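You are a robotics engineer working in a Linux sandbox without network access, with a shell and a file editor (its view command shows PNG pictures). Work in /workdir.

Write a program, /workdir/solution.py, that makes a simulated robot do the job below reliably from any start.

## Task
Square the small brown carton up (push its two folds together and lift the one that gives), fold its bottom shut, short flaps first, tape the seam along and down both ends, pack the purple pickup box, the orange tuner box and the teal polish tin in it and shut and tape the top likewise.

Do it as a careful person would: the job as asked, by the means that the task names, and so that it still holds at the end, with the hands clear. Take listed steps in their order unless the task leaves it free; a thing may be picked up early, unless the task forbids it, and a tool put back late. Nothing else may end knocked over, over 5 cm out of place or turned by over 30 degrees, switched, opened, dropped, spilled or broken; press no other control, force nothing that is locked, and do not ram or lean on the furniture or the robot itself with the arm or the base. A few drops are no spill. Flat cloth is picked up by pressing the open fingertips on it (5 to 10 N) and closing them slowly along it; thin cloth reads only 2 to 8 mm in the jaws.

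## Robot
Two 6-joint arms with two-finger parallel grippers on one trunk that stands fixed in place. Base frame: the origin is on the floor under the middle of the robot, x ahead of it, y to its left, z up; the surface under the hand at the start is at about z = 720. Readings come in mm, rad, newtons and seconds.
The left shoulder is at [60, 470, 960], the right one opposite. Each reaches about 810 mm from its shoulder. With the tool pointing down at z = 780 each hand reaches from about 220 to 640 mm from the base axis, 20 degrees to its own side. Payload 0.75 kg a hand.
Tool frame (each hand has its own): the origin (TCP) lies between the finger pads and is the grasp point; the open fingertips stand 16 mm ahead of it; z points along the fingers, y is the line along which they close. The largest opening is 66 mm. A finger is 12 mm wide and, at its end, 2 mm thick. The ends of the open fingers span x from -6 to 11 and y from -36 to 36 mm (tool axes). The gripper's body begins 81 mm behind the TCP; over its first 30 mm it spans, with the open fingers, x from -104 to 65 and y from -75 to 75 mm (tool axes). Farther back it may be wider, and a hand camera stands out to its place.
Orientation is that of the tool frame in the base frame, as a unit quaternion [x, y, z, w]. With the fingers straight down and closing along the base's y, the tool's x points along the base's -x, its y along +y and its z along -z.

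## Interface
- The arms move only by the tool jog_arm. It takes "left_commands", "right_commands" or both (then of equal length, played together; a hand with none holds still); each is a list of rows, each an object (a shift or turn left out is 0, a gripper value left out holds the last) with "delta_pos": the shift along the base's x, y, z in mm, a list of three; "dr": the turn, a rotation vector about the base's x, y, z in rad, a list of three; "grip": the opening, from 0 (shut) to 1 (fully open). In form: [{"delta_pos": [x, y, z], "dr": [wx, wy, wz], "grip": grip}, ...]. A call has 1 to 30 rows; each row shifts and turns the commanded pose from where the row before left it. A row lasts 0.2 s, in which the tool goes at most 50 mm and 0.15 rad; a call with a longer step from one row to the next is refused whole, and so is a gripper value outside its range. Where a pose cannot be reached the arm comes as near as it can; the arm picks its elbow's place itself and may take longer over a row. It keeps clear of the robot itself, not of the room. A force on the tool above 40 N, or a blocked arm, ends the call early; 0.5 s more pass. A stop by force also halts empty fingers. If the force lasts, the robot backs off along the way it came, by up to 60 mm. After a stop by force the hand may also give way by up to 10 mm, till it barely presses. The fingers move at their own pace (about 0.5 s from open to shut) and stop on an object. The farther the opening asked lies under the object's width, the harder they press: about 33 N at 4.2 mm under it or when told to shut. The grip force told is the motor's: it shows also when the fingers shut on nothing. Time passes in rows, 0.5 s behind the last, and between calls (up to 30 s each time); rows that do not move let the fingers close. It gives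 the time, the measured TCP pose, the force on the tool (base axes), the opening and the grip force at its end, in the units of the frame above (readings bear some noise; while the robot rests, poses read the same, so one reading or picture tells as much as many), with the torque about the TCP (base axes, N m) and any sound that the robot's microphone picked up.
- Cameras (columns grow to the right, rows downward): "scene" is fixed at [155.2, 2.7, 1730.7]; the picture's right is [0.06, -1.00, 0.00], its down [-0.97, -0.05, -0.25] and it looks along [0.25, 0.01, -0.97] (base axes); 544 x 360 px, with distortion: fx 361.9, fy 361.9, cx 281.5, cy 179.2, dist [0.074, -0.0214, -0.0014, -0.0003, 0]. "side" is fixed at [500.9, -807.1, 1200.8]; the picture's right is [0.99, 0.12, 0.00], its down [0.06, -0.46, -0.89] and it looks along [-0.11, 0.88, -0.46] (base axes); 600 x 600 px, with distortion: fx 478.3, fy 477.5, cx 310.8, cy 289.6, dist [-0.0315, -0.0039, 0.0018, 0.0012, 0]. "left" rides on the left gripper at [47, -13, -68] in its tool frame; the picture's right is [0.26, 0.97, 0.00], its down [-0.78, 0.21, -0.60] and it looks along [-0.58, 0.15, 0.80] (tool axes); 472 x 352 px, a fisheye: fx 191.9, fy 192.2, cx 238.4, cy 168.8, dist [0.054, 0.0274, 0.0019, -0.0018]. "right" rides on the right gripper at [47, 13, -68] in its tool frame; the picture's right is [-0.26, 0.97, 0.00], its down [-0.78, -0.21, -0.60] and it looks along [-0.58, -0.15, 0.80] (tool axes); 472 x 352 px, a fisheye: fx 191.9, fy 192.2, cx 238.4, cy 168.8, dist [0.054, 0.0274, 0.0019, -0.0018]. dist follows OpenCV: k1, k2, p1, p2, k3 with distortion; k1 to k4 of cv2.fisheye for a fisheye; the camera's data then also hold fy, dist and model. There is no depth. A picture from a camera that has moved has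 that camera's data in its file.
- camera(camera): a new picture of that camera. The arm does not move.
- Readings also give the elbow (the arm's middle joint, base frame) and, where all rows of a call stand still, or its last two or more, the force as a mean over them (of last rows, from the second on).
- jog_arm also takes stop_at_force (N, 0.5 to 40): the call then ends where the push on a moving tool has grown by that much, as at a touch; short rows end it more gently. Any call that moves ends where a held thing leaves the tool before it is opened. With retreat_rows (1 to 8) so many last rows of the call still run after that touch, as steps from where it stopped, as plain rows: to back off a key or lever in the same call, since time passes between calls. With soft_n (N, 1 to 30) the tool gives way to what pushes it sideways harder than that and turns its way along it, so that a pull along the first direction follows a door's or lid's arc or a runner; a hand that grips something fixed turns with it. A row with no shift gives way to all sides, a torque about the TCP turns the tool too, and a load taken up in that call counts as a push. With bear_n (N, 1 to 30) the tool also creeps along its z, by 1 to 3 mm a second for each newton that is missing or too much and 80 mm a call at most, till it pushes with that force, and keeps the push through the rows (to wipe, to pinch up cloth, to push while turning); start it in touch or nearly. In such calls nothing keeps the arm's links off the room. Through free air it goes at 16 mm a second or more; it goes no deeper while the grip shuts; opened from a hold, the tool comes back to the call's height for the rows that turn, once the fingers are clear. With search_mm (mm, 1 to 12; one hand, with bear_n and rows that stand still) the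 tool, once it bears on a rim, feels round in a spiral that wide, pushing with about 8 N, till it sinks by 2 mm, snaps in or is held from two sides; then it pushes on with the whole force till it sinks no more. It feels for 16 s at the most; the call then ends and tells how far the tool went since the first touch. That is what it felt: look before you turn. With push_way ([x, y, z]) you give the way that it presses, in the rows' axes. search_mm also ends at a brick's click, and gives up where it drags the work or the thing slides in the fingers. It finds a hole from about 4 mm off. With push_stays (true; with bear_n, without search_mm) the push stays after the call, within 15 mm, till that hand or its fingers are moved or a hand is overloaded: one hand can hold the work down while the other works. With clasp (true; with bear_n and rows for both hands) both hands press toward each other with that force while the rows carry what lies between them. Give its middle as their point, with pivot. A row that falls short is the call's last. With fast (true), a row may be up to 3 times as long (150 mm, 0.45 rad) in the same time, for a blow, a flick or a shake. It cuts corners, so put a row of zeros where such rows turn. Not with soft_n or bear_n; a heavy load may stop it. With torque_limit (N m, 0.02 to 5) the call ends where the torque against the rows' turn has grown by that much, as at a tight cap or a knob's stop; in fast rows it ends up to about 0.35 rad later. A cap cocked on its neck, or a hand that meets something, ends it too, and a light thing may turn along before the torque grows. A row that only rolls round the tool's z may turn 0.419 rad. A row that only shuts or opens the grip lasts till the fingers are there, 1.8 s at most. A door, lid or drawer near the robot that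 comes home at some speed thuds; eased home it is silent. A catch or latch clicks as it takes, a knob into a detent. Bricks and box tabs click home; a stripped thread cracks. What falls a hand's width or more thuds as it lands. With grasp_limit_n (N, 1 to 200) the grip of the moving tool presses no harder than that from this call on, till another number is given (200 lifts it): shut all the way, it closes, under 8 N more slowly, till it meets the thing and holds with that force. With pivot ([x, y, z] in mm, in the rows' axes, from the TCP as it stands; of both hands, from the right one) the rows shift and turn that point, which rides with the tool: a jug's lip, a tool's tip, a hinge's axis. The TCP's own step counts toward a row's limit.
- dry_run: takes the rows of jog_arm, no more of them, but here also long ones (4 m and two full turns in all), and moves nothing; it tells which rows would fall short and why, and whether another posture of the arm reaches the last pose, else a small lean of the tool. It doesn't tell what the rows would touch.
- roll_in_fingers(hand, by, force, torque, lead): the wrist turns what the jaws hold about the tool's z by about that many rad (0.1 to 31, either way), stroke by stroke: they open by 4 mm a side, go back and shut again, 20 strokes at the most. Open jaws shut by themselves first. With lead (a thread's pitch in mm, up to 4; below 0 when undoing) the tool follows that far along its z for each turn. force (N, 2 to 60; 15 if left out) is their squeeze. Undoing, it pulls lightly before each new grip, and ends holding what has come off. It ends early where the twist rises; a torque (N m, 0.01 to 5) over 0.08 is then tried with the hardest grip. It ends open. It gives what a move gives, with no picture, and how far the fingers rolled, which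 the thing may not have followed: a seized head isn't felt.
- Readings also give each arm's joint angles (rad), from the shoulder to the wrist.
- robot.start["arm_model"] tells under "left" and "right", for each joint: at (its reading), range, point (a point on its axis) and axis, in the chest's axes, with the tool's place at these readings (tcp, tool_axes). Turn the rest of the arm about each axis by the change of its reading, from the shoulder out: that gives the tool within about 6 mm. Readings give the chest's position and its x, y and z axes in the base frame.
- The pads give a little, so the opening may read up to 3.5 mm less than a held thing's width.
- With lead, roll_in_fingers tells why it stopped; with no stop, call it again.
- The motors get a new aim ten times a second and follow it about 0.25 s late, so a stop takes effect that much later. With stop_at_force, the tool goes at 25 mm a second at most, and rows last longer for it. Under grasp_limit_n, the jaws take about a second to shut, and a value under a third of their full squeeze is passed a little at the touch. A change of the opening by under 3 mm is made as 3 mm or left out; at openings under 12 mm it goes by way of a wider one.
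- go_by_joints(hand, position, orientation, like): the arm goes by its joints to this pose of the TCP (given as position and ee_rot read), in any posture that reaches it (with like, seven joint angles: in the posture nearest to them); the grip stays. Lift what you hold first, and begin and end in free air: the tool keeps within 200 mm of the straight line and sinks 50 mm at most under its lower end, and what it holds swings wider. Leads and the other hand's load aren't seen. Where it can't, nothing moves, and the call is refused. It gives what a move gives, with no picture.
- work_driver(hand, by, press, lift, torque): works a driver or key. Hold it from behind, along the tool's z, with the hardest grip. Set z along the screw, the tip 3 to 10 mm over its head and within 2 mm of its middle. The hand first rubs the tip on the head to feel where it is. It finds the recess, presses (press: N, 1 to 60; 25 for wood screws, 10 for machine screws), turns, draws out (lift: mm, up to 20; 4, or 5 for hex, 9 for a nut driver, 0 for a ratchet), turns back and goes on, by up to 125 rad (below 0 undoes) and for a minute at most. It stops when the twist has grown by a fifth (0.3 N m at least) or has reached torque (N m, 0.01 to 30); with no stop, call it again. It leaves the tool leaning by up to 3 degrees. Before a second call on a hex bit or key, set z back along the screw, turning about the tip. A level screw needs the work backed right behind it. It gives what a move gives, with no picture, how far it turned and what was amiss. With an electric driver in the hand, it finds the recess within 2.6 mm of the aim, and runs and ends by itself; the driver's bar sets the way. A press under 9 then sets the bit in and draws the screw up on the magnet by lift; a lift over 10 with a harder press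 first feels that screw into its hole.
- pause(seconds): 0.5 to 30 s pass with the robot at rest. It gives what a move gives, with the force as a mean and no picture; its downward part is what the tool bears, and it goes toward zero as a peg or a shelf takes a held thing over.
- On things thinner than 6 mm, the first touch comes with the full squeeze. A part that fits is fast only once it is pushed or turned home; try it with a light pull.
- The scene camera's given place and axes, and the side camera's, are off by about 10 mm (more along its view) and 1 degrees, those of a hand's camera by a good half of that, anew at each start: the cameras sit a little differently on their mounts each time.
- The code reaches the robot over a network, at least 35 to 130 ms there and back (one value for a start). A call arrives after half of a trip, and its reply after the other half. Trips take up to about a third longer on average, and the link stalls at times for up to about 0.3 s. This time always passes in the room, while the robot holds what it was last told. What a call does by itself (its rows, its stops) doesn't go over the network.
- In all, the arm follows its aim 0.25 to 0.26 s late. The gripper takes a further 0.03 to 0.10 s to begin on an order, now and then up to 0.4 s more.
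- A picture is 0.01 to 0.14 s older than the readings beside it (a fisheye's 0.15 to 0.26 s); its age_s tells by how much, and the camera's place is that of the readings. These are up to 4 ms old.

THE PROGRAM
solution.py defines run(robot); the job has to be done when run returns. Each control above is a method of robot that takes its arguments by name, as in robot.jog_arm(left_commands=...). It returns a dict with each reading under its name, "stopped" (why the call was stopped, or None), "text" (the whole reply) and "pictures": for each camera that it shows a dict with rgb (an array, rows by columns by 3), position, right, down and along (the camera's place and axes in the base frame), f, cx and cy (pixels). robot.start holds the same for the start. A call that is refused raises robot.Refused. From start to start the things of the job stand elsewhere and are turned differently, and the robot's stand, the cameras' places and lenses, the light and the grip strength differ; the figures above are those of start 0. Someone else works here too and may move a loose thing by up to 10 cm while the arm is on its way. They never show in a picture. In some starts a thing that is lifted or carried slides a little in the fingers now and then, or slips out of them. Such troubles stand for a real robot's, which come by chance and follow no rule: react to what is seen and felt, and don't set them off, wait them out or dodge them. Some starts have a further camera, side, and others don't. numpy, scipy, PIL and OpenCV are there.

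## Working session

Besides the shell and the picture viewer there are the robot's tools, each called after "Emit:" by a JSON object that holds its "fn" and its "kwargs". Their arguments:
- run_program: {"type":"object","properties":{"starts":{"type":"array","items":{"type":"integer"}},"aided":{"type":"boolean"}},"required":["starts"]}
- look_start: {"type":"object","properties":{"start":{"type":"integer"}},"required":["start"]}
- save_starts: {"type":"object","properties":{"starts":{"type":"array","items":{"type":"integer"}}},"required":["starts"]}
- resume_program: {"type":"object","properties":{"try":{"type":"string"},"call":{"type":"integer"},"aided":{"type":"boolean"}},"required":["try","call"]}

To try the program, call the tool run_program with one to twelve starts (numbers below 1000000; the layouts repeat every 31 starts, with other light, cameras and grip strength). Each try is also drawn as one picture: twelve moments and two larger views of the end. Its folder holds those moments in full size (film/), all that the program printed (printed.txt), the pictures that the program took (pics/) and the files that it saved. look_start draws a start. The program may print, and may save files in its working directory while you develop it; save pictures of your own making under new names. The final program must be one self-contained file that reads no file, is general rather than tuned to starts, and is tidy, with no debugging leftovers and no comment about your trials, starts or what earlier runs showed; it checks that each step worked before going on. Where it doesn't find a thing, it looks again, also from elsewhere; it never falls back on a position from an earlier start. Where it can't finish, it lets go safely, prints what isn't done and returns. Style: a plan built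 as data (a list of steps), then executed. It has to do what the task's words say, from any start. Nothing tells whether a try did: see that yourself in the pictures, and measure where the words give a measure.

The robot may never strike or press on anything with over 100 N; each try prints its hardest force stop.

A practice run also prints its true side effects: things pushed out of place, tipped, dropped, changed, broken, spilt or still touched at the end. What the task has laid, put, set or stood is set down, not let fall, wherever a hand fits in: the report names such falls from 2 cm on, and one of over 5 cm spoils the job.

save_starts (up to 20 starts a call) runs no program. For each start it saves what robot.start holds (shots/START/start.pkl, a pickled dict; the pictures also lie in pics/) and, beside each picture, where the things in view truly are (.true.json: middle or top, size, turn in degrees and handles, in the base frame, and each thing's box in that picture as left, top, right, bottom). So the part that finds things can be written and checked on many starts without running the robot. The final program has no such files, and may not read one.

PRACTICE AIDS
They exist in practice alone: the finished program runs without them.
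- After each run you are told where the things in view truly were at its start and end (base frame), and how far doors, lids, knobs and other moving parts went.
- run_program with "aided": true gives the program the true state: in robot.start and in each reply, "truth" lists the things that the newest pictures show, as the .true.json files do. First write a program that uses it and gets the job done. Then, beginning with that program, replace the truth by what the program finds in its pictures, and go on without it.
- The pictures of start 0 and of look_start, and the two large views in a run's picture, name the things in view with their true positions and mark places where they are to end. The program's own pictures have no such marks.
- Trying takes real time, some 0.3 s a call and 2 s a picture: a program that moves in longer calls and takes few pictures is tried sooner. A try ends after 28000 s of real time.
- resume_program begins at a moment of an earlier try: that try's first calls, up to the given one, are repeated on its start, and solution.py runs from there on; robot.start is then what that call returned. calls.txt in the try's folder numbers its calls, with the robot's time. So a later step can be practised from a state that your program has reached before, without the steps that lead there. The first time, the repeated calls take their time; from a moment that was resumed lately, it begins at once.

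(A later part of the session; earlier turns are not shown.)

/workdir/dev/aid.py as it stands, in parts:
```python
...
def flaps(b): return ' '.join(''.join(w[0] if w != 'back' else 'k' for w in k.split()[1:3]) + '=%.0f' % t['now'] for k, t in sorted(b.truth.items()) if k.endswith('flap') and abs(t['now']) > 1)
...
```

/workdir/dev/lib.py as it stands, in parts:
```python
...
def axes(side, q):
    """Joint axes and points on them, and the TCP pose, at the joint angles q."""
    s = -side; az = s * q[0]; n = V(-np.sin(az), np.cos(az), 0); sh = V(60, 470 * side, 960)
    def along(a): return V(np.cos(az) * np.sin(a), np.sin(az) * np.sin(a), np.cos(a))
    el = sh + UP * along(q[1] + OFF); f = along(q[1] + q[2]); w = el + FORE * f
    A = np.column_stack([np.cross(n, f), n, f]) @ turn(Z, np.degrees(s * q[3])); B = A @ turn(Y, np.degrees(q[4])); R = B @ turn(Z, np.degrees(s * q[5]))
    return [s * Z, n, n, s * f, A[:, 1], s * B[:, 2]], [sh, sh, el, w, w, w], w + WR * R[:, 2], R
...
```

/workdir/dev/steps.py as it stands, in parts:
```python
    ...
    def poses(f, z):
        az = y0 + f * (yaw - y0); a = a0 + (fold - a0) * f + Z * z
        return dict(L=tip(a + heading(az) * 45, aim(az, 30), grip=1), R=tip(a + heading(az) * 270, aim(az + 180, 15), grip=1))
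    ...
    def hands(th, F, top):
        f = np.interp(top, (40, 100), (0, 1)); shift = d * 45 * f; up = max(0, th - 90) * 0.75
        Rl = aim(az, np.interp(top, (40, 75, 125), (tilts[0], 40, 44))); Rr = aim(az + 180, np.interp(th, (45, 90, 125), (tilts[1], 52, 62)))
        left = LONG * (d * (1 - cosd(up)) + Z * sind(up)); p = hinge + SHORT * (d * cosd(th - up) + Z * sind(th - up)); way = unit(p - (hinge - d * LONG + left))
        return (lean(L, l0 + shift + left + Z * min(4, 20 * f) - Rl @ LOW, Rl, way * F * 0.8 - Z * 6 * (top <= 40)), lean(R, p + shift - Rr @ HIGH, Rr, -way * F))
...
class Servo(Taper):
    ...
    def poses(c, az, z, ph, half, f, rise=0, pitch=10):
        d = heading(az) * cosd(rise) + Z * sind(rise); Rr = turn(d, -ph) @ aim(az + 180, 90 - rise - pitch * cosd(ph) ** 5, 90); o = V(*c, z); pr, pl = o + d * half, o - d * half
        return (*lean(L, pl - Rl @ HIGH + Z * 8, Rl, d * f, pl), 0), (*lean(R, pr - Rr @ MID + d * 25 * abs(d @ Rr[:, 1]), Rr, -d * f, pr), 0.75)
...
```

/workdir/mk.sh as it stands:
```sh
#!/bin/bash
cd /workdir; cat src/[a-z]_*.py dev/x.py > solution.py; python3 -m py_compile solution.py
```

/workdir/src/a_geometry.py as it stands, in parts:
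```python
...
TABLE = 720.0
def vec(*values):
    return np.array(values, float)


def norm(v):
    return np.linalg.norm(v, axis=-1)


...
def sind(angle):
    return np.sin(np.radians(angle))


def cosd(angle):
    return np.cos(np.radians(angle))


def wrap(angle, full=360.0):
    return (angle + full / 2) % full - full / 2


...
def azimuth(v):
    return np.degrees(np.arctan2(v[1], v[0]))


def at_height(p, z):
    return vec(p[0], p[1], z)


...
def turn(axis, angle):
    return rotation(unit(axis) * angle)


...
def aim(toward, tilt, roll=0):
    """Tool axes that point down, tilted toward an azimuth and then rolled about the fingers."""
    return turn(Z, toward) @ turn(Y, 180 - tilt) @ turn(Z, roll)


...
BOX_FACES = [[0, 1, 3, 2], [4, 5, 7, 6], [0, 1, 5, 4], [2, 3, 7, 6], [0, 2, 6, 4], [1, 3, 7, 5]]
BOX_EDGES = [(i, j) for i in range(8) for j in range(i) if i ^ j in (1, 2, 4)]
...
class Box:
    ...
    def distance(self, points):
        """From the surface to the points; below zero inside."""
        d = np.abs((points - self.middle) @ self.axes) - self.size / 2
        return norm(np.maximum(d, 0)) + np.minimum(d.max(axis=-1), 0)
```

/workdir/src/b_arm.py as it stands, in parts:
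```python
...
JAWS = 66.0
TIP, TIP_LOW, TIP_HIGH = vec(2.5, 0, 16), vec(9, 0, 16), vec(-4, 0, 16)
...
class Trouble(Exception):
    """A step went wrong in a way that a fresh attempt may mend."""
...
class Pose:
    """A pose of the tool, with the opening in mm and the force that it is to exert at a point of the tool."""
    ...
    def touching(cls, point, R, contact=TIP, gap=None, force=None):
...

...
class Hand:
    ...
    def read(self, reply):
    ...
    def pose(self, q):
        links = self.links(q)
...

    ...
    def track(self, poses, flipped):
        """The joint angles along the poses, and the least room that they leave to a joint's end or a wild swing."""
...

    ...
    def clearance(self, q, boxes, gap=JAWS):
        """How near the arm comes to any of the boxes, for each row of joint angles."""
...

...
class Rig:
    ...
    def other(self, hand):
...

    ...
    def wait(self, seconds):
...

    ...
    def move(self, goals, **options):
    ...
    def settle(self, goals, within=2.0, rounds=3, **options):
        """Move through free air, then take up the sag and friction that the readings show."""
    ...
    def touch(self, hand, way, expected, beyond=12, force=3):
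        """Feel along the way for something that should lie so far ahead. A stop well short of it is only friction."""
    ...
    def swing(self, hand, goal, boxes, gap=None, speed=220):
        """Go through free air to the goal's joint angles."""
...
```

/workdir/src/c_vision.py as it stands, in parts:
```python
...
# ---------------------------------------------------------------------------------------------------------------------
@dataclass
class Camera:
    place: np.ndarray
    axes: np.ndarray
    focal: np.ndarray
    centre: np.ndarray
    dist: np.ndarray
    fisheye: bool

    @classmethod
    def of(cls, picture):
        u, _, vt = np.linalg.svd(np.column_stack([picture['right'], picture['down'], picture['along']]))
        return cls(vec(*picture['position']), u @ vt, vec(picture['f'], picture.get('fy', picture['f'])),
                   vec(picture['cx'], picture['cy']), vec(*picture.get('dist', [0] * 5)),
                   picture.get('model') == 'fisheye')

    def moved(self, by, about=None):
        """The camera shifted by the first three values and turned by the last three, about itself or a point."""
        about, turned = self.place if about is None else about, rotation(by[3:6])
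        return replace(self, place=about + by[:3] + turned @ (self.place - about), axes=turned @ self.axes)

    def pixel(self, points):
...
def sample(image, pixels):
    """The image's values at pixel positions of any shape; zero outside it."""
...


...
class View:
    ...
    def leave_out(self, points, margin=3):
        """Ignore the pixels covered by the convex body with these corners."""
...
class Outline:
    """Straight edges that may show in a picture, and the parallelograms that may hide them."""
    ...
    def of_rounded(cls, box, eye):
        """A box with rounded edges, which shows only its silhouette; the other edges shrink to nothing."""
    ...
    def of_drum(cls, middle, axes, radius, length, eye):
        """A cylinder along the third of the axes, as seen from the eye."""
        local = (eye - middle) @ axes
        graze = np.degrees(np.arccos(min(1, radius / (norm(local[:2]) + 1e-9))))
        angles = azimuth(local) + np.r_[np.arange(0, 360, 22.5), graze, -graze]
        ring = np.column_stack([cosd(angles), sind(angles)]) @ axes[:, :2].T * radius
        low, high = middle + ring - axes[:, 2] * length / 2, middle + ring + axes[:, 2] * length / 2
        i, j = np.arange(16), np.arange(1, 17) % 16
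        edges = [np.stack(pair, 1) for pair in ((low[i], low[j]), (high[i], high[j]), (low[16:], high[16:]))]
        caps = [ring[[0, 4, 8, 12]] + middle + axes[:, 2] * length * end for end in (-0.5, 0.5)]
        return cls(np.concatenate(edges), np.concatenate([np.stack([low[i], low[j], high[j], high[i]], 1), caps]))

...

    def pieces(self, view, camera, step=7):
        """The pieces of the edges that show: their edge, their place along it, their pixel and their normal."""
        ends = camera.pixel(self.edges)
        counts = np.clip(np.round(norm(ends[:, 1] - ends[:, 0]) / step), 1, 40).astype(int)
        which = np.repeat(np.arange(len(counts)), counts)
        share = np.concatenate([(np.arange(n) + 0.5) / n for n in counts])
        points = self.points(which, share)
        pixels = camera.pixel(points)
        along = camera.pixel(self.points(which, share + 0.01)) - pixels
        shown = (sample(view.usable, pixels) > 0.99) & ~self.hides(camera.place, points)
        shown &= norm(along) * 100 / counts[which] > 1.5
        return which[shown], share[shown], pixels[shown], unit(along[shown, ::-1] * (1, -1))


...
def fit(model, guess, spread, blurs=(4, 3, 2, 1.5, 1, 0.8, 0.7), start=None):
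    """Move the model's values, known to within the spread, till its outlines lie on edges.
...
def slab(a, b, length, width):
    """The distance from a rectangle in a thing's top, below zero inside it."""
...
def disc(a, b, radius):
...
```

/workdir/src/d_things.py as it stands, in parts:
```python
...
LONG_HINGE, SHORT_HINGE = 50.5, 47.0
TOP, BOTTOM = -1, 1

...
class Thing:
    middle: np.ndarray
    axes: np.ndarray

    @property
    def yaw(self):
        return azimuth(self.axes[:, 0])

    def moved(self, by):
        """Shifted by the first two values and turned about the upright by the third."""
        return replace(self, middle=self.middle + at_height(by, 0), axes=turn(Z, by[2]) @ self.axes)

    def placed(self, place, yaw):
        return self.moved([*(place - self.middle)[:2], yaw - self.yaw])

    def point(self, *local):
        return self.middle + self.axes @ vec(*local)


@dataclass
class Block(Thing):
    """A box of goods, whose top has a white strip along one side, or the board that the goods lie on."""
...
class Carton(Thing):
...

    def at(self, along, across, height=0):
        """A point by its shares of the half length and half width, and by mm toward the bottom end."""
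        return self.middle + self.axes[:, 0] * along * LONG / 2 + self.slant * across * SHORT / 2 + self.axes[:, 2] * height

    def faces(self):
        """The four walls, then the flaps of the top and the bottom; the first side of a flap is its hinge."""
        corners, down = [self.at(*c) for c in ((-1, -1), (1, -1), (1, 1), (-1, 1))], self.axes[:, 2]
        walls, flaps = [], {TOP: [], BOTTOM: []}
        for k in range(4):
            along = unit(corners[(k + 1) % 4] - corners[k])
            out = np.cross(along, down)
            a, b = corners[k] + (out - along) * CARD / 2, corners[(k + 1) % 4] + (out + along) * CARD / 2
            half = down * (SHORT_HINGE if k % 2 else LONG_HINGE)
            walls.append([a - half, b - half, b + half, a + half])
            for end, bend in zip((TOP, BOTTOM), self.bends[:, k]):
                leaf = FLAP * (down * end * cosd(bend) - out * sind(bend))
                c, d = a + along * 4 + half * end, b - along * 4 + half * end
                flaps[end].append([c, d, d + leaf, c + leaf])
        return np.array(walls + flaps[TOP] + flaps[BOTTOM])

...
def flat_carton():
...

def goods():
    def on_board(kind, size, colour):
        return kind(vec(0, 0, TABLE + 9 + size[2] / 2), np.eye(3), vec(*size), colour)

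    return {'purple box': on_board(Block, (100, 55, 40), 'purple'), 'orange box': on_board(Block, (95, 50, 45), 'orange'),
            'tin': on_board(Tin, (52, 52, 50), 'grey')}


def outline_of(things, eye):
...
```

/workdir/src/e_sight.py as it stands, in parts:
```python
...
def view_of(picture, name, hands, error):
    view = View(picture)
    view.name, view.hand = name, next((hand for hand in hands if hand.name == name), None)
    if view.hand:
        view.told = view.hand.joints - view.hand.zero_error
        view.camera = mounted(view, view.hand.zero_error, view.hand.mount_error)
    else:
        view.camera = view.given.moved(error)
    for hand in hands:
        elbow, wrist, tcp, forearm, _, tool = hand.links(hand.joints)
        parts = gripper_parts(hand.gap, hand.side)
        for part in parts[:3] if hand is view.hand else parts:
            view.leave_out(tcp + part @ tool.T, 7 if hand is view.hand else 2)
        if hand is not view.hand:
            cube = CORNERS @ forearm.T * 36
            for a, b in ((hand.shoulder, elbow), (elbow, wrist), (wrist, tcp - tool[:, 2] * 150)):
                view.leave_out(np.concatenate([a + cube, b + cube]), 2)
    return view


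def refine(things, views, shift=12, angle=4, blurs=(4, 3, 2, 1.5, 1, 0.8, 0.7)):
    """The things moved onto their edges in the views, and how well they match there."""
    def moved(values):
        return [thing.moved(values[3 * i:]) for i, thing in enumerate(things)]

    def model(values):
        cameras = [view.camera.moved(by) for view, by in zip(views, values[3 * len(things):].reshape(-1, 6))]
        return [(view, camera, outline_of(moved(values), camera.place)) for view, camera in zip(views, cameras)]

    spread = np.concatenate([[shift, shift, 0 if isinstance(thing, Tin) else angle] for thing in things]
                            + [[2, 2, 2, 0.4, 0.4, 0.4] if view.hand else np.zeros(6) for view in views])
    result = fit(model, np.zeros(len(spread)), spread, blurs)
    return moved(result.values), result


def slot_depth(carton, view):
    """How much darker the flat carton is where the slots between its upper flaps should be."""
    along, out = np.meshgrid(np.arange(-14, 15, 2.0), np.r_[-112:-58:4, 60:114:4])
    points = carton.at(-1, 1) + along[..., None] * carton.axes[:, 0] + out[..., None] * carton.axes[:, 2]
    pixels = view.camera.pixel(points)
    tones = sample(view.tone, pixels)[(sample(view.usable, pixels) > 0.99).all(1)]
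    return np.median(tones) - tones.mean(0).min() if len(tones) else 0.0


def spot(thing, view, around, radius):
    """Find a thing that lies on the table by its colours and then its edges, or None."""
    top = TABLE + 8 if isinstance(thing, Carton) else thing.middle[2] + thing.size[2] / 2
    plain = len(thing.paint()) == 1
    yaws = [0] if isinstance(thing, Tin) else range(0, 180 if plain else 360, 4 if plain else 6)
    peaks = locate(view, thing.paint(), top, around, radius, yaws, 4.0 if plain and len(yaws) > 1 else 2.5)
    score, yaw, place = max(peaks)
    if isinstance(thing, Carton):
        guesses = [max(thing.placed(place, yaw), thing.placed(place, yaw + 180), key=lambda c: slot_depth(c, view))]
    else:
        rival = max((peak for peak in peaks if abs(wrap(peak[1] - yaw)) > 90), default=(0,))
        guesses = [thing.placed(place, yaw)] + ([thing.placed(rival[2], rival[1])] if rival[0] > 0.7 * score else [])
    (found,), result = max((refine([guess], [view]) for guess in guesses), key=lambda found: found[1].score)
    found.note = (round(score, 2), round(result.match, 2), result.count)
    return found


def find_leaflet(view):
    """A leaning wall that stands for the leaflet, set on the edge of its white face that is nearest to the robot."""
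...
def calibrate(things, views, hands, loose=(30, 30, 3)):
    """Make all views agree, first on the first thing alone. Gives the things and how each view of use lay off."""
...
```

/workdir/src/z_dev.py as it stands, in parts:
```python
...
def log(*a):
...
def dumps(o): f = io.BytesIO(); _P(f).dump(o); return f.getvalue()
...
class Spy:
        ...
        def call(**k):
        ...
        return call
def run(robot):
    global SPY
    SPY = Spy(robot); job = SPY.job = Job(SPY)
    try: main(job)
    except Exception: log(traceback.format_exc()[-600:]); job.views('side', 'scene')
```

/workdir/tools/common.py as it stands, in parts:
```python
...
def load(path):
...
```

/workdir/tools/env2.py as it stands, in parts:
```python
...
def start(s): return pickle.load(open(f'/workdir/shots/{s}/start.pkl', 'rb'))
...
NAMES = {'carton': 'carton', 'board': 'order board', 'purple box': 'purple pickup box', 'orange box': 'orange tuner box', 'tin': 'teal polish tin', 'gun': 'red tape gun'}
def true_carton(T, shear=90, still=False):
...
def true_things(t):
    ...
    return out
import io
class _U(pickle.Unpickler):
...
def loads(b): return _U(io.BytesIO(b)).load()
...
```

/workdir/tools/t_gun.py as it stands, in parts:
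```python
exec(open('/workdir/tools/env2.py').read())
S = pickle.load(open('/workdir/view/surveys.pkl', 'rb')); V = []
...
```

View /workdir/view/m.png

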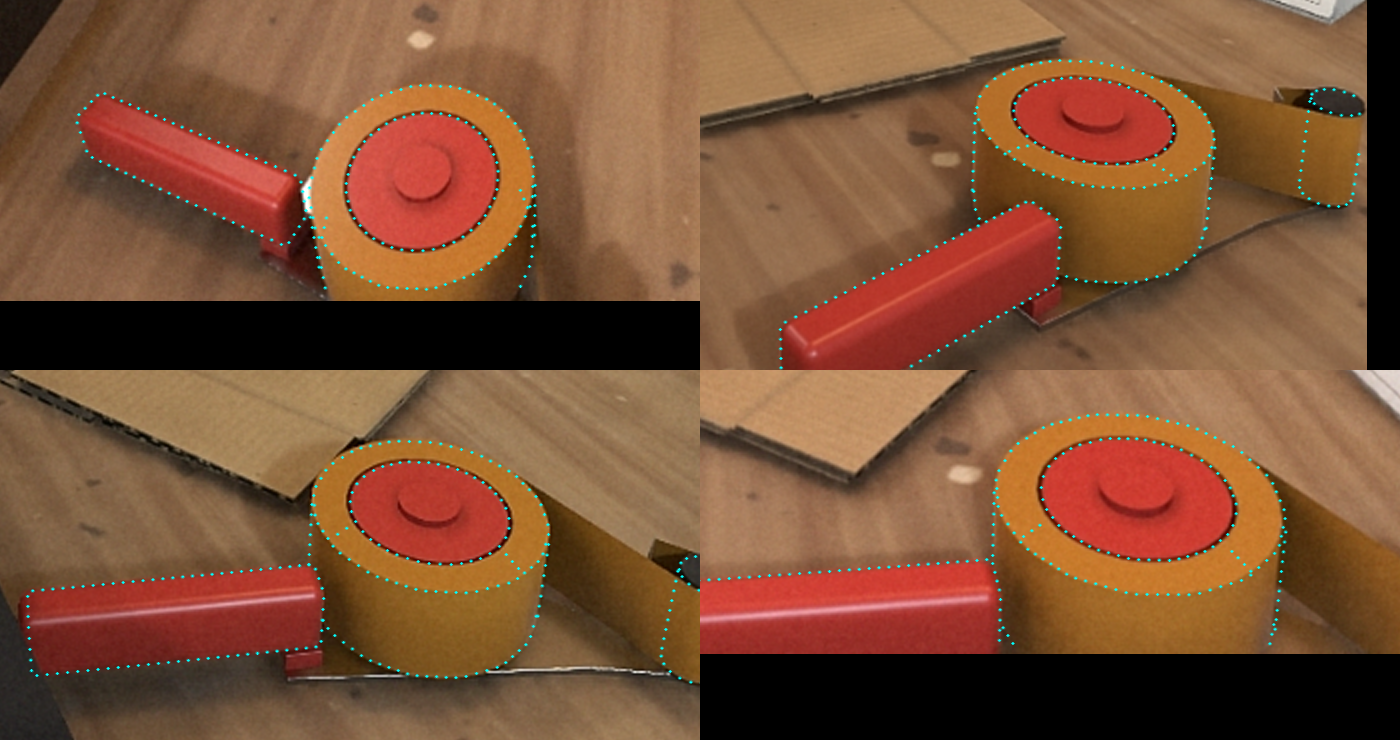

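```bash
cd /workdir
python3 - <<'E'
s=open('src/d_things.py').read()
a=s.index('@dataclass\nclass Gun'); b=s.index('@dataclass\nclass Carton')
s=s[:a]+'''@dataclass
class Gun(Thing):
    """The tape gun. Its first axis runs from the handle to the roller, its third along the roller."""
    size = vec(307, 125, 58)
    ROLL, HANDLE, ROLLER, GRIP = vec(38.4, 8.4, 0), vec(-84, -18, 0), vec(142.5, -51, 0), vec(-46, -18, -8)

    def boxes(self):
        return [Box(self.point(*middle), self.axes, vec(*size)) for middle, size in (
            (self.HANDLE, (140, 24, 36)), (self.ROLL, (110, 110, 58)), ((125, -40, 0), (60, 46, 58)))]

    def paint(self):
        return [('red', slab(*self.HANDLE[:2], 130, 26)), ('red', disc(*self.ROLL[:2], 36))]

    def outline(self, eye):
        hub = Outline.of_drum(self.point(*self.ROLL + 23.5 * Z), self.axes, 36.6, 0, eye)
        return (Outline.of_drum(self.point(*self.ROLL), self.axes, 54, 47, eye) + Outline(hub.edges[:16], hub.faces[:0])
                + Outline.of_drum(self.point(*self.ROLLER), self.axes, 12, 49, eye)
                + Outline.of_rounded(Box(self.point(*self.HANDLE), self.axes, vec(127, 18, 30)), eye))


'''+s[b:]
s=s.replace('''    def at(self, along, across, height=0):''','''    @property
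    def lying(self):
        return self.axes[2, 1] > 0.7

    def moved(self, by):
        """Five further values change the shear and the bends of the upper flaps. A lying front wall stays put."""
        carton = super().moved(by)
        if len(by) > 3:
            fold, carton.shear, carton.bends = carton.at(-1, -1), self.shear + by[3], self.bends.copy()
            carton.bends[self.upper_end] += by[4:8]
            if self.lying:
                carton.middle = carton.middle + fold - carton.at(-1, -1)
        return carton

    def at(self, along, across, height=0):''')
s=s.replace("TOP, BOTTOM = -1, 1","TOP, BOTTOM = 0, 1").replace("zip((TOP, BOTTOM), self.bends[:, k])","zip((-1, 1), self.bends[:, k])").replace("walls, flaps = [], {TOP: [], BOTTOM: []}","walls, flaps = [], {-1: [], 1: []}").replace("walls + flaps[TOP] + flaps[BOTTOM]","walls + flaps[-1] + flaps[1]")
s=s.replace('''def goods():
''','''def order_board():
    return Block(vec(0, 0, TABLE + 4.5), np.eye(3), vec(150, 290, 9), 'any')


def goods():
''')
open('src/d_things.py','w').write(s)
s=open('src/c_vision.py').read()
s=s.replace("caps = [ring[[0, 4, 8, 12]] + middle + axes[:, 2] * length * end for end in (-0.5, 0.5)]","caps = [rim[k:16:4] for rim in (low, high) for k in range(4)]")
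open('src/c_vision.py','w').write(s)
s=open('src/e_sight.py').read()
a=s.index('def refine('); b=s.index('def slot_depth')
s=s[:a]+'''def refine(things, views, spread=(12, 12, 4), blurs=(4, 3, 2, 1.5, 1, 0.8, 0.7), start=None, others=()):
    """The things moved onto their edges in the views, and how well they match there. Others may hide them."""
    count = len(spread) * len(things)
    screens = [box.corners()[BOX_FACES] for other in others for box in other.boxes()]

    def moved(values):
        return [thing.moved(by) for thing, by in zip(things, values[:count].reshape(len(things), -1))]

    def model(values):
        shown, result = moved(values), []
        for view, by in zip(views, values[count:].reshape(-1, 6)):
            outline = outline_of(shown, view.camera.place)
            result.append((view, view.camera.moved(by), Outline(outline.edges, np.concatenate([outline.faces, *screens]))))
        return result

    wobbles = [vec(2, 2, 2, 0.4, 0.4, 0.4) * bool(view.hand and len(views) > 1) for view in views]
    spreads = np.concatenate([np.tile(spread, len(things)), *wobbles])
    result = fit(model, np.zeros(len(spreads)), spreads, blurs, None if start is None else np.r_[start, np.zeros(6 * len(views))])
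    return moved(result.values), result


def sweep(thing, views, radius, yaws, count=4):
    """The few shifts and turns of a thing that lay its outline best on edges, in views from afar."""
    dx, dy = np.meshgrid(*[np.arange(-radius, radius + 1, 3.0)] * 2)
    scores = np.zeros((len(yaws), *dx.shape))
    for view in views:
        slopes = [cv2.Sobel(view.marks, -1, *order, scale=0.2) for order in ((1, 0), (0, 1))]
        layers = []
        for angle in np.arange(0, 180, 22.5):
            size = norm(slopes[0] * cosd(angle) + slopes[1] * sind(angle)).astype(np.float32)
            size = size ** 2 / (size ** 2 + 0.07 ** 2)
            layers.append((cv2.GaussianBlur(size, (0, 0), 0.8) - cv2.GaussianBlur(size, (0, 0), 5)) * view.usable)
        for score, yaw in zip(scores, yaws):
            outline = thing.moved([0, 0, yaw]).outline(view.camera.place)
            which, share, pixels, normals = outline.pieces(view, view.camera, 9, everywhere=True)
            points = outline.points(which, share)
            steps = [(view.camera.pixel(points + way * 40) - view.camera.pixel(points - way * 40)) / 80 for way in (X, Y)]
            for pixel, normal, a, b in zip(pixels, normals, *steps):
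                layer = layers[round(azimuth(normal) / 22.5) % 8]
                score += sample(layer, pixel + dx[..., None] * a + dy[..., None] * b)
    found = []
    for _ in range(count):
        k, row, column = np.unravel_index(scores.argmax(), scores.shape)
        found.append(vec(dx[row, column], dy[row, column], yaws[k]))
        scores[max(k - 2, 0):k + 3, max(row - 3, 0):row + 4, max(column - 3, 0):column + 4] = -np.inf
    return found


'''+s[b:]
s=s.replace("""    found.note = (round(score, 2), round(result.match, 2), result.count)
    return found""","""    return found if score > 0.3 and result.match > 0.3 else None""")
s=s.replace("""        if hand is not view.hand:
            cube""","""        if len(hand.load) and name != hand.name and hand.hides:
            view.leave_out(tcp + hand.load @ tool.T)
        if hand is not view.hand:
            cube""") if False else s
open('src/e_sight.py','w').write(s)
s=open('src/c_vision.py').read()
s=s.replace("def pieces(self, view, camera, step=7):","def pieces(self, view, camera, step=7, everywhere=False):").replace("shown = (sample(view.usable, pixels) > 0.99) & ~self.hides","shown = ((sample(view.usable, pixels) > 0.99) | everywhere) & ~self.hides")
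open('src/c_vision.py','w').write(s)
E
cat > src/f_job.py <<'E'


# ---------------------------------------------------------------------------------------------------------------------
# What is known of the bench, and the moves and looks that all steps share
# ---------------------------------------------------------------------------------------------------------------------
PARK = (285, 552, 1090, 20, 10, 0)
LOOKOUTS = [(450, 200, 920, -80, 50, 160), (280, -30, 940, 10, 25, -5), (330, 100, 970, -30, 20, 0),
            (420, 220, 920, -125, 35, -35), (270, -30, 930, 20, 50, -130), (260, 290, 920, -80, 30, -25)]


def posture(hand, row):
    """Joint angles for a row of x, y, z, azimuth, tilt and roll of the left hand; mirrored for the right one."""
    x, y, z, toward, tilt, roll = row
    return hand.track([Pose(vec(x, y * hand.side, z), aim(toward * hand.side, tilt, roll * hand.side))], False)[0][0]


def lack(have, ample):
    """A cost that is 0 where there is ample room and 1 where there is none."""
    return max(0.0, 1 - have / ample) ** 2


def strain(hand, poses, boxes):
    """The cost of following the poses past the boxes, and the joint angles to begin with."""
    options = []
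    for flipped in (False, True):
        q, room = hand.track(poses, flipped)
        cost = lack(room, 0.2) + 0.02 * (flipped != (hand.joints[4] < 0))
        gap = max(pose.gap or 0 for pose in poses)
        options.append((cost + (lack(hand.clearance(q[::2], boxes, gap).min(), 25) if cost < 4 else 0), q[0]))
    return min(options, key=lambda option: option[0])


def room_for(thing, boxes):
    """How far the thing keeps off the boxes."""
    corners = np.array([box.corners() for box in thing.boxes()])[:, BOX_EDGES]
    points = corners[:, :, :1] + (corners[:, :, 1:] - corners[:, :, :1]) * np.linspace(0, 1, 5)[:, None]
    return min(box.distance(points).min() for box in boxes)


def descend(cost, start, steps, rounds=3):
    """Values near the start at which the cost is low, by trying ever shorter steps along each of them."""
    best, values = cost(start), np.array(start, float)
    for size in 0.5 ** np.arange(rounds):
        for _ in range(8):
            tries = [values + step * size for step in np.concatenate([np.diag(steps), -np.diag(steps)])]
            costs = [cost(attempt) for attempt in tries]
            if min(costs) >= best:
                break
            best, values = min(costs), tries[int(np.argmin(costs))]
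    return best, values


class Job(Rig):
    def __init__(self, robot):
        super().__init__(robot)
        self.errors = {name: np.zeros(6) for name in ('scene', 'side') if name in robot.start['pictures']}
        self.things, self.leaflet = {}, []

    @property
    def carton(self):
        return self.things['carton']

    def obstacles(self, *but):
        return self.leaflet + [box for name, thing in self.things.items() if name not in but for box in thing.boxes()]

    def views(self, *hands, fixed=True):
        """New pictures from the hands' cameras and from those that stand still."""
        if hands:
            self.wait(0.5)
        return [view_of(self.call('camera', camera=name)['pictures'][name], name, self.hands, self.errors.get(name))
                for name in [*(self.errors if fixed else ()), *(hand.name for hand in hands)]]

    def park(self, *hands):
        for hand in hands or self.hands:
            if np.abs(posture(hand, PARK) - hand.joints).max() > 0.15:
                self.swing(hand, posture(hand, PARK), self.obstacles(), JAWS)

    def reach(self, hand, poses, *touched):
        """Go to the first pose in a posture from which the hand can follow the rest."""
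        cost, q = strain(hand, poses, self.obstacles(*touched))
        if cost > 1.6:
            raise Trouble(f'the {hand.name} hand has no room for its next move')
        self.swing(hand, q, self.obstacles(), poses[0].gap)

    def look(self, name, views, spread=(10, 10, 3), radius=0, angle=0):
        """Bring a thing's place up to date, searching so far round for it. False if it is not seen there."""
        thing, others = self.things[name], [other for key, other in self.things.items() if key not in (name, 'board')]
        starts = [np.zeros(3)]
        if radius:
            starts += sweep(thing, [view for view in views if not view.hand], radius, np.arange(-angle, angle + 1, 3))
        fits = [refine([thing.moved(start)], views, spread, others=others) for start in starts]
        (found,), result = max(fits, key=lambda found: found[1].score)
        seen = result.match > 0.36 and result.count > 12
        if seen:
            self.things[name] = found
        self.noted(name, found, result)
        return seen

    def noted(self, *what):
        pass

    def find(self, name, thing, around, radius):
        """Look for a thing that lies flat: from above, and failing that from the side and with the hands."""
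        def all_views():
            yield from self.views()
            for hand, row in product(self.hands, LOOKOUTS[1:3]):
                self.park(self.other(hand))
                self.swing(hand, posture(hand, row), self.obstacles(), JAWS)
                yield from self.views(hand, fixed=False)

        self.things.pop(name, None)
        for view in all_views():
            if self.spot_in(view, name, thing, around, radius):
                return
        raise Trouble(f'the {name} is not to be seen')

    def spot_in(self, view, name, thing, around, radius):
        usable = view.usable.copy()
        for box in self.obstacles('board', *(goods() if name == 'board' else ())):
            view.leave_out(box.corners(), 0)
        found, view.usable = spot(thing, view, around, radius), usable
        if found:
            self.things[name] = found
        return bool(found)


def survey(job):
    """Find all things, and learn from them where the cameras and the fingertips truly are."""
    job.things.clear()
    job.park()
    fixed = job.views()
    job.leaflet = find_leaflet(fixed[0])
    wanted = [('carton', flat_carton(), vec(400, -150, 0), 280), ('board', order_board(), vec(420, 200, 0), 280),
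              *((name, thing, vec(420, 200, 0), 330) for name, thing in goods().items()),
              ('gun', Gun(vec(0, 0, TABLE + 29), np.eye(3)), vec(400, -480, 0), 240)]
    for name, *search in wanted:
        if not job.spot_in(fixed[0], name, *search):
            job.find(name, *search)
            job.park()
    views = list(fixed)
    for hand in job.hands:
        for row in LOOKOUTS:
            job.swing(hand, posture(hand, row), job.obstacles(), JAWS)
            views += job.views(hand, fixed=False)
        job.park(hand)
    marks = ['carton', 'board', 'purple box', 'orange box']
    fitted, offs = calibrate([job.things[name] for name in marks], views, job.hands)
    if fixed[0] not in offs or min(sum(view.hand is hand for view in offs) for hand in job.hands) < 4:
        raise Trouble('the pictures do not agree with each other')
    job.errors = {view.name: offs[view] for view in fixed if view in offs}
    job.things.update(zip(marks, fitted))
    views = job.views()
    for name, *search in wanted:
        if name not in marks or not job.look(name, views):
            del job.things[name]
            if not job.spot_in(views[0], name, *search):
                job.find(name, *search)
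            job.look(name, views)
    job.gun_home = job.things['gun']
E
cat > src/y_plan.py <<'E'


# ---------------------------------------------------------------------------------------------------------------------
# The plan
# ---------------------------------------------------------------------------------------------------------------------
PLAN = [
    ('look round and calibrate', survey),
]
E
python3 - <<'E'
s=open('/workdir/src/z_dev.py').read()
a=s.index('def run(robot):')
env=open('/workdir/tools/env2.py').read(); env=env[env.index('NAMES = '):env.index('import io')]
s=s[:a]+env+'''
def gauge(job, p=None):
    if not hasattr(job, 'shift0'):
        T = true_things(SPY.truth); ks = [k for k in ('carton', 'board') if k in T]; job.shift0 = np.mean([(job.things[k].middle - T[k].middle) * (1, 1, 0) for k in ks[:1]], 0)
    return job.shift0
def truth_of(job, name):
    if name == 'carton': t = true_carton(SPY.truth, job.carton.shear)
    else:
        T = SPY.truth[NAMES[name]]; t = job.things[name].placed(vec(*T['centre']), T['yaw']); t.middle[2] = T['centre'][2]; t.tilt = T['tilt']
    t.middle = t.middle + getattr(job, 'shift0', 0); return t
def told(c):
    tip = np.degrees(np.arccos(np.abs(c.axes[2]).max()))
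    return 'C%s d%.0f%s th%.0f%s' % (c.middle.round().astype(int), c.yaw, ' tip%.0f' % tip if tip > 1.5 else '', c.shear, ''.join(' %s%s' % (n, b.round().astype(int)) for n, b in zip('TB', c.bends) if np.abs(b).max() > 2.5 and b.min() < 87))
def sh(job, tag='', *hands):
    log(tag, *['%s%s f%s%s' % (h.name[0], h.at.p.round(), h.force.round(), ' o%.0f' % h.gap if h.gap < 65 else '') for h in hands], told(truth_of(job, 'carton')) if SPY.truth else '')
def noted(job, name, found, result):
    if not SPY.truth or name != 'carton' and NAMES[name] not in SPY.truth: return log('  look', name, 'm%.2f n%d' % (result.match, result.count), told(found) if name == 'carton' else found.middle.round())
    if not hasattr(job, 'shift0'): return
    t = truth_of(job, name); e = np.r_[(found.middle - t.middle)[:2], 0 if name == 'tin' else wrap(found.yaw - t.yaw, 180)]
    log('  look', name, 'm%.2f n%d' % (result.match, result.count), 'err', e.round(), *(('th%.0f' % (found.shear - t.shear), (found.bends - t.bends)[t.upper_end].round(), told(t)) if name == 'carton' else ()))
Job.noted = noted
def run(robot):
    global SPY
    SPY = Spy(robot); job = SPY.job = Job(SPY); first = 0; marks = {}
    for f in glob.glob('/workdir/runs/%s/marks.pkl' % globals().get('RESUME', 'none')):
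        for n, (k, blob, truth) in pickle.load(open(f, 'rb')).items():
            old = loads(blob)
            if abs(old.reply['clock'] - robot.start['clock']) < 3 and all(norm(h.reading.p - g.reading.p) < 1 for h, g in zip(old.hands, job.hands)) and n:
                SPY.n, first, SPY.job, SPY.truth = n, k, old, {**truth, **{k: dict(t, n=n) for k, t in SPY.truth.items()}}; marks = {m: v for m, v in pickle.load(open(f, 'rb')).items() if m <= n}; log('resumed', f, k)
    job = SPY.job
    try:
        for k, (what, do, *arguments) in list(enumerate(PLAN))[first:globals().get('LAST')]:
            job.reply = {key: v for key, v in job.reply.items() if key != 'pictures'}; marks[SPY.n] = (k, dumps(job), dict(SPY.truth)); pickle.dump(marks, open('marks.pkl', 'wb'))
            t0 = time.process_time(); log('==', k, what, 't%d' % job.reply['clock'])
            (globals().get('attempt') if globals().get('RETRY') else lambda job, what, do, *a: do(job, *a))(job, what, do, *arguments)
            if k == 0 and SPY.truth:
                T = true_things(SPY.truth); gauge(job); log('  gauge', job.shift0, *[(n[0], np.r_[(t.middle - T[n].middle - job.shift0)[:2], 0 if n == 'tin' else wrap(t.yaw - T[n].yaw, 180)].round()) for n, t in job.things.items() if n in T])
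        job.reply = {key: v for key, v in job.reply.items() if key != 'pictures'}; marks[SPY.n] = (k + 1, dumps(job), dict(SPY.truth)); pickle.dump(marks, open('marks.pkl', 'wb'))
        log('== end t%d cpu%d' % (job.reply['clock'], time.process_time()), getattr(SPY, 'moved', ''))
    except Exception as e:
        log('FAILED', repr(e) if isinstance(e, Trouble) else traceback.format_exc()[-500:], [(f.name, f.lineno) for f in traceback.extract_tb(e.__traceback__)[2:5]], getattr(SPY, 'moved', '')); job.views(*job.hands); sh(job, '', *job.hands)
'''
open('/workdir/src/z_dev.py','w').write(s)
E
cat > dev/x.py <<'E'
def drag_test(job):
    hand, c = job.right, job.carton; goal = c.placed(vec(400, -190, 0), -80); total = wrap(goal.yaw - c.yaw)
    def at(share, z, force=None):
        m = c.moved([*(goal.middle - c.middle)[:2] * share, total * share])
        return Pose.touching(at_height(m.middle, z), turn(Z, total * (share - 0.5)) @ aim(40, 0), TIP, JAWS, force)
    path = [at(0, 800), at(0, 740)] + [at(s, 730) for s in np.linspace(0, 1, 9)]
    job.reach(hand, path, 'carton'); job.settle({hand: at(0, 745)}); job.touch(hand, -Z, 12); sh(job, 'on', hand); z = hand.at.point(TIP)[2]
    for part in np.linspace(0, 1, 13)[1:].reshape(3, 4):
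        job.move({hand: [at(s, z, -Z * 8) for s in part]}, speed=40, spin=15); sh(job, 'want %d' % (c.yaw + total * part[-1]), hand)
    job.move({hand: at(1, 800)}); job.things['carton'] = goal; job.park(); job.look('carton', job.views(), radius=60, angle=30)
PLAN.append(('drag', drag_test))
E
./mk.sh; cat > tools/log.sh <<'E'
#!/bin/bash
# logs of the newest run (all starts); optional: first step to show
cd /workdir; N=$(ls runs | tail -1 | cut -d_ -f1)
for R in runs/${N}_*; do echo "# $R"; if [ -n "$1" ]; then sed -n "/ == $1 /,\$p" $R/log.txt; grep -q " == $1 " $R/log.txt || tail -3 $R/log.txt; else cat $R/log.txt; fi | cut -c1-${2:-260}; done
E
```

```text
(no output)
```

Emit:
{"fn": "run_program", "kwargs": {"starts": [17,25], "aided": true}}

```text
start 17: the program ran to its end; ended at 142 s after 60 calls; force stops 0; side effects: none; picture: runs/063_start17/film.png
truly, at the start (base frame, mm): small brown carton middle [397.0, -205.0, 722.0], turned 129.0 degrees; purple pickup box middle [298.0, 127.0, 749.0], turned 118.0 degrees; small brown carton inside top [432.0, -177.0, 793.0], turned 129.0 degrees; orange tuner box middle [385.0, 166.0, 751.0], turned 111.0 degrees; teal polish tin middle [471.0, 206.0, 754.0], turned 115.0 degrees; small brown carton left wall middle [419.0, -232.0, 728.0], turned to 2.0 degrees (shut 90.0, open 0.0); small brown carton left top flap middle [356.0, -284.0, 728.0], turned to 0.0 degrees (shut 90.0, open 0.0); small brown carton left bottom flap middle [483.0, -180.0, 728.0], turned to 0.0 degrees (shut 90.0, open 0.0); small brown carton front top flap middle [330.0, -260.0, 722.0], turned to 0.0 degrees (shut 90.0, open 0.0); small brown carton front bottom flap middle [464.0, -150.0, 722.0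], turned to 0.0 degrees (shut 90.0, open 0.0); small brown carton back wall middle [308.0, -97.0, 731.0], turned to 178.0 degrees (shut 90.0, open 0.0); small brown carton back top flap middle [242.0, -152.0, 731.0], turned to 0.0 degrees (shut 90.0, open 0.0); small brown carton back bottom flap middle [375.0, -42.0, 731.0], turned to 0.0 degrees (shut 90.0, open 0.0); order board middle [385.0, 166.0, 724.0], turned 115.0 degrees; carton leaflet middle [700.0, -121.0, 853.0], turned -99.0 degrees; small brown carton right top flap middle [222.0, -122.0, 724.0], turned to -0.0 degrees (shut 90.0, open 0.0)
truly, at the end (base frame, mm): small brown carton middle [471.0, -188.0, 722.0], turned 142.0 degrees; purple pickup box middle [298.0, 127.0, 749.0], turned 118.0 degrees; small brown carton inside top [498.0, -153.0, 793.0], turned 142.0 degrees; orange tuner box middle [385.0, 166.0, 751.0], turned 111.0 degrees; teal polish tin middle [471.0, 206.0, 754.0], turned 115.0 degrees; red tape gun middle [375.0, -549.0, 749.0], turned 20.0 degrees
truly, parts that move: small brown carton left wall turns from 90 (shut) to 0 (open) degrees: 2 at the start, 2 to 2 on the way, 2 at the end; small brown carton left top flap turns from 90 (shut) to 0 (open) degrees: 0 at the start, 0 to 0 on the way, 0 at the end; small brown carton left bottom flap turns from 90 (shut) to 0 (open) degrees: 0 at the start, -0.8 to 0 on the way, -0.8 at the end; small brown carton front top flap turns from 90 (shut) to 0 (open) degrees: 0 at the start, 0 to 0 on the way, 0 at the end; small brown carton front bottom flap turns from 90 (shut) to 0 (open) degrees: 0 at the start, 0 to 0 on the way, 0 at the end; small brown carton back wall turns from 90 (shut) to 0 (open) degrees: 178 at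 the start, 178 to 178 on the way, 178 at the end; small brown carton back top flap turns from 90 (shut) to 0 (open) degrees: 0 at the start, 0 to 0 on the way, 0 at the end; small brown carton back bottom flap turns from 90 (shut) to 0 (open) degrees: 0 at the start, 0 to 0 on the way, 0 at the end

start 25: the program ran to its end; ended at 128 s after 60 calls; force stops 0; side effects: none; picture: runs/063_start25/film.png
truly, at the start (base frame, mm): small brown carton middle [439.0, -120.0, 722.0], turned -58.0 degrees; purple pickup box middle [420.0, 182.0, 749.0], turned 122.0 degrees; small brown carton inside top [401.0, -143.0, 793.0], turned -58.0 degrees; orange tuner box middle [503.0, 229.0, 751.0], turned 115.0 degrees; teal polish tin middle [586.0, 275.0, 754.0], turned 119.0 degrees; order board middle [503.0, 229.0, 724.0], turned 119.0 degrees; small brown carton left bottom flap middle [350.0, -133.0, 728.0], turned to 0.0 degrees (shut 90.0, open 0.0); small brown carton front bottom flap middle [365.0, -165.0, 722.0], turned to 0.0 degrees (shut 90.0, open 0.0); small brown carton left wall middle [420.0, -90.0, 728.0], turned to 2.0 degrees (shut 90.0, open 0.0); small brown carton left top flap middle [490.0, -46.0, 728.0], turned to 0.0 degrees (shut 90.0, open 0.0); small brown carton back bottom flap middle [439.0, -284.0, 731.0], turned to 0.0 degrees (shut 90.0, open 0.0); small brown carton back wall middle [512.0, -239.0, 731.0], turned to 178.0 degrees (shut 90.0, open 0.0); small brown carton front top flap middle [512.0, -74.0, 722.0], turned to 0.0 degrees (shut 90.0, open 0.0); small brown carton back top flap middle [586.0, -193.0, 731.0], turned to 0.0 degrees (shut 90.0, open 0.0); small brown carton right top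 flap middle [601.0, -225.0, 724.0], turned to -0.0 degrees (shut 90.0, open 0.0)
truly, at the end (base frame, mm): small brown carton middle [384.0, -125.0, 722.0], turned -71.0 degrees; purple pickup box middle [420.0, 182.0, 749.0], turned 122.0 degrees; small brown carton inside top [342.0, -140.0, 793.0], turned -71.0 degrees; orange tuner box middle [503.0, 229.0, 751.0], turned 115.0 degrees; teal polish tin middle [586.0, 275.0, 754.0], turned 119.0 degrees; red tape gun middle [446.0, -543.0, 749.0], turned -12.0 degrees; small brown carton back bottom flap middle [347.0, -286.0, 731.0], turned to 0.0 degrees (shut 90.0, open 0.0)
truly, parts that move: small brown carton left bottom flap turns from 90 (shut) to 0 (open) degrees: 0 at the start, 0 to 0 on the way, 0 at the end; small brown carton front bottom flap turns from 90 (shut) to 0 (open) degrees: 0 at the start, 0 to 0 on the way, 0 at the end; small brown carton left wall turns from 90 (shut) to 0 (open) degrees: 2 at the start, 2 to 2 on the way, 2 at the end; small brown carton left top flap turns from 90 (shut) to 0 (open) degrees: 0 at the start, 0 to 0 on the way, 0 at the end; small brown carton back bottom flap turns from 90 (shut) to 0 (open) degrees: 0 at the start, 0 to 0 on the way, 0 at the end; small brown carton back wall turns from 90 (shut) to 0 (open) degrees: 178 at the start, 178 to 178 on the way, 178 at the end; small brown carton front top flap turns from 90 (shut) to 0 (open) degrees: 0 at the start, 0 to 0 on the way, 0 at the end; small brown carton back top flap turns from 90 (shut) to 0 (open) degrees: 0 at the start, 0 to 0 on the way, 0 at the end
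```

```bash
cd /workdir; tools/log.sh
```

```text
# runs/063_start17
0 == 0 look round and calibrate t0
48  gauge [10.3 3.2 0] ('c', array([0., 0., -1])) ('b', array([2., -2., -1])) ('p', array([1., -1., -1])) ('o', array([1., -2., -1])) ('t', array([-0., -3., 0])) ('g', array([-6., 1., -2]))
48 == 1 drag t101
52 on r[363 -150 749] f[-1 -1 2] C[363 -147 726] d129 th2
53 want 179 r[360 -147 749] f[-9 1 20] C[379 -150 726] d133 th2
54 want 229 r[373 -164 750] f[-11 -3 24] o64 C[409 -149 726] d138 th2
55 want 280 r[390 -184 750] f[-12 -7 24] o64 C[426 -142 726] d142 th2
60  look carton m0.14 n357 err [-81 12 -52] th0 [0 0 0 1] C[426 -142 726] d142 th2
60 == end t142 cpu14 [(53, 'carton'), (54, 'carton'), (55, 'carton')]
# runs/063_start25
0 == 0 look round and calibrate t0
48  gauge [1.4 -6.9 0] ('c', array([0., 0., -1])) ('b', array([7., -1., -1])) ('p', array([5., 1., -1])) ('o', array([5., -2., -1])) ('t', array([5., -3., 0])) ('g', array([-8., 5., -2]))
48 == 1 drag t99
53 on r[479 -184 747] f[-2 -1 -1] C[477 -186 726] d-58 th2
54 want -66 r[460 -190 746] f[6 3 8] C[457 -194 726] d-63 th2
55 want -73 r[436 -192 746] f[6 0 8] C[433 -196 726] d-68 th2
56 want -79 r[411 -195 746] f[7 2 7] C[411 -198 726] d-71 th2
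60  look carton m0.69 n224 err [0 1 -1] th0 [0 0 0 0] C[408 -198 727] d-71 th2
60 == end t127 cpu13 [(54, 'carton'), (55, 'carton'), (56, 'carton')]
```

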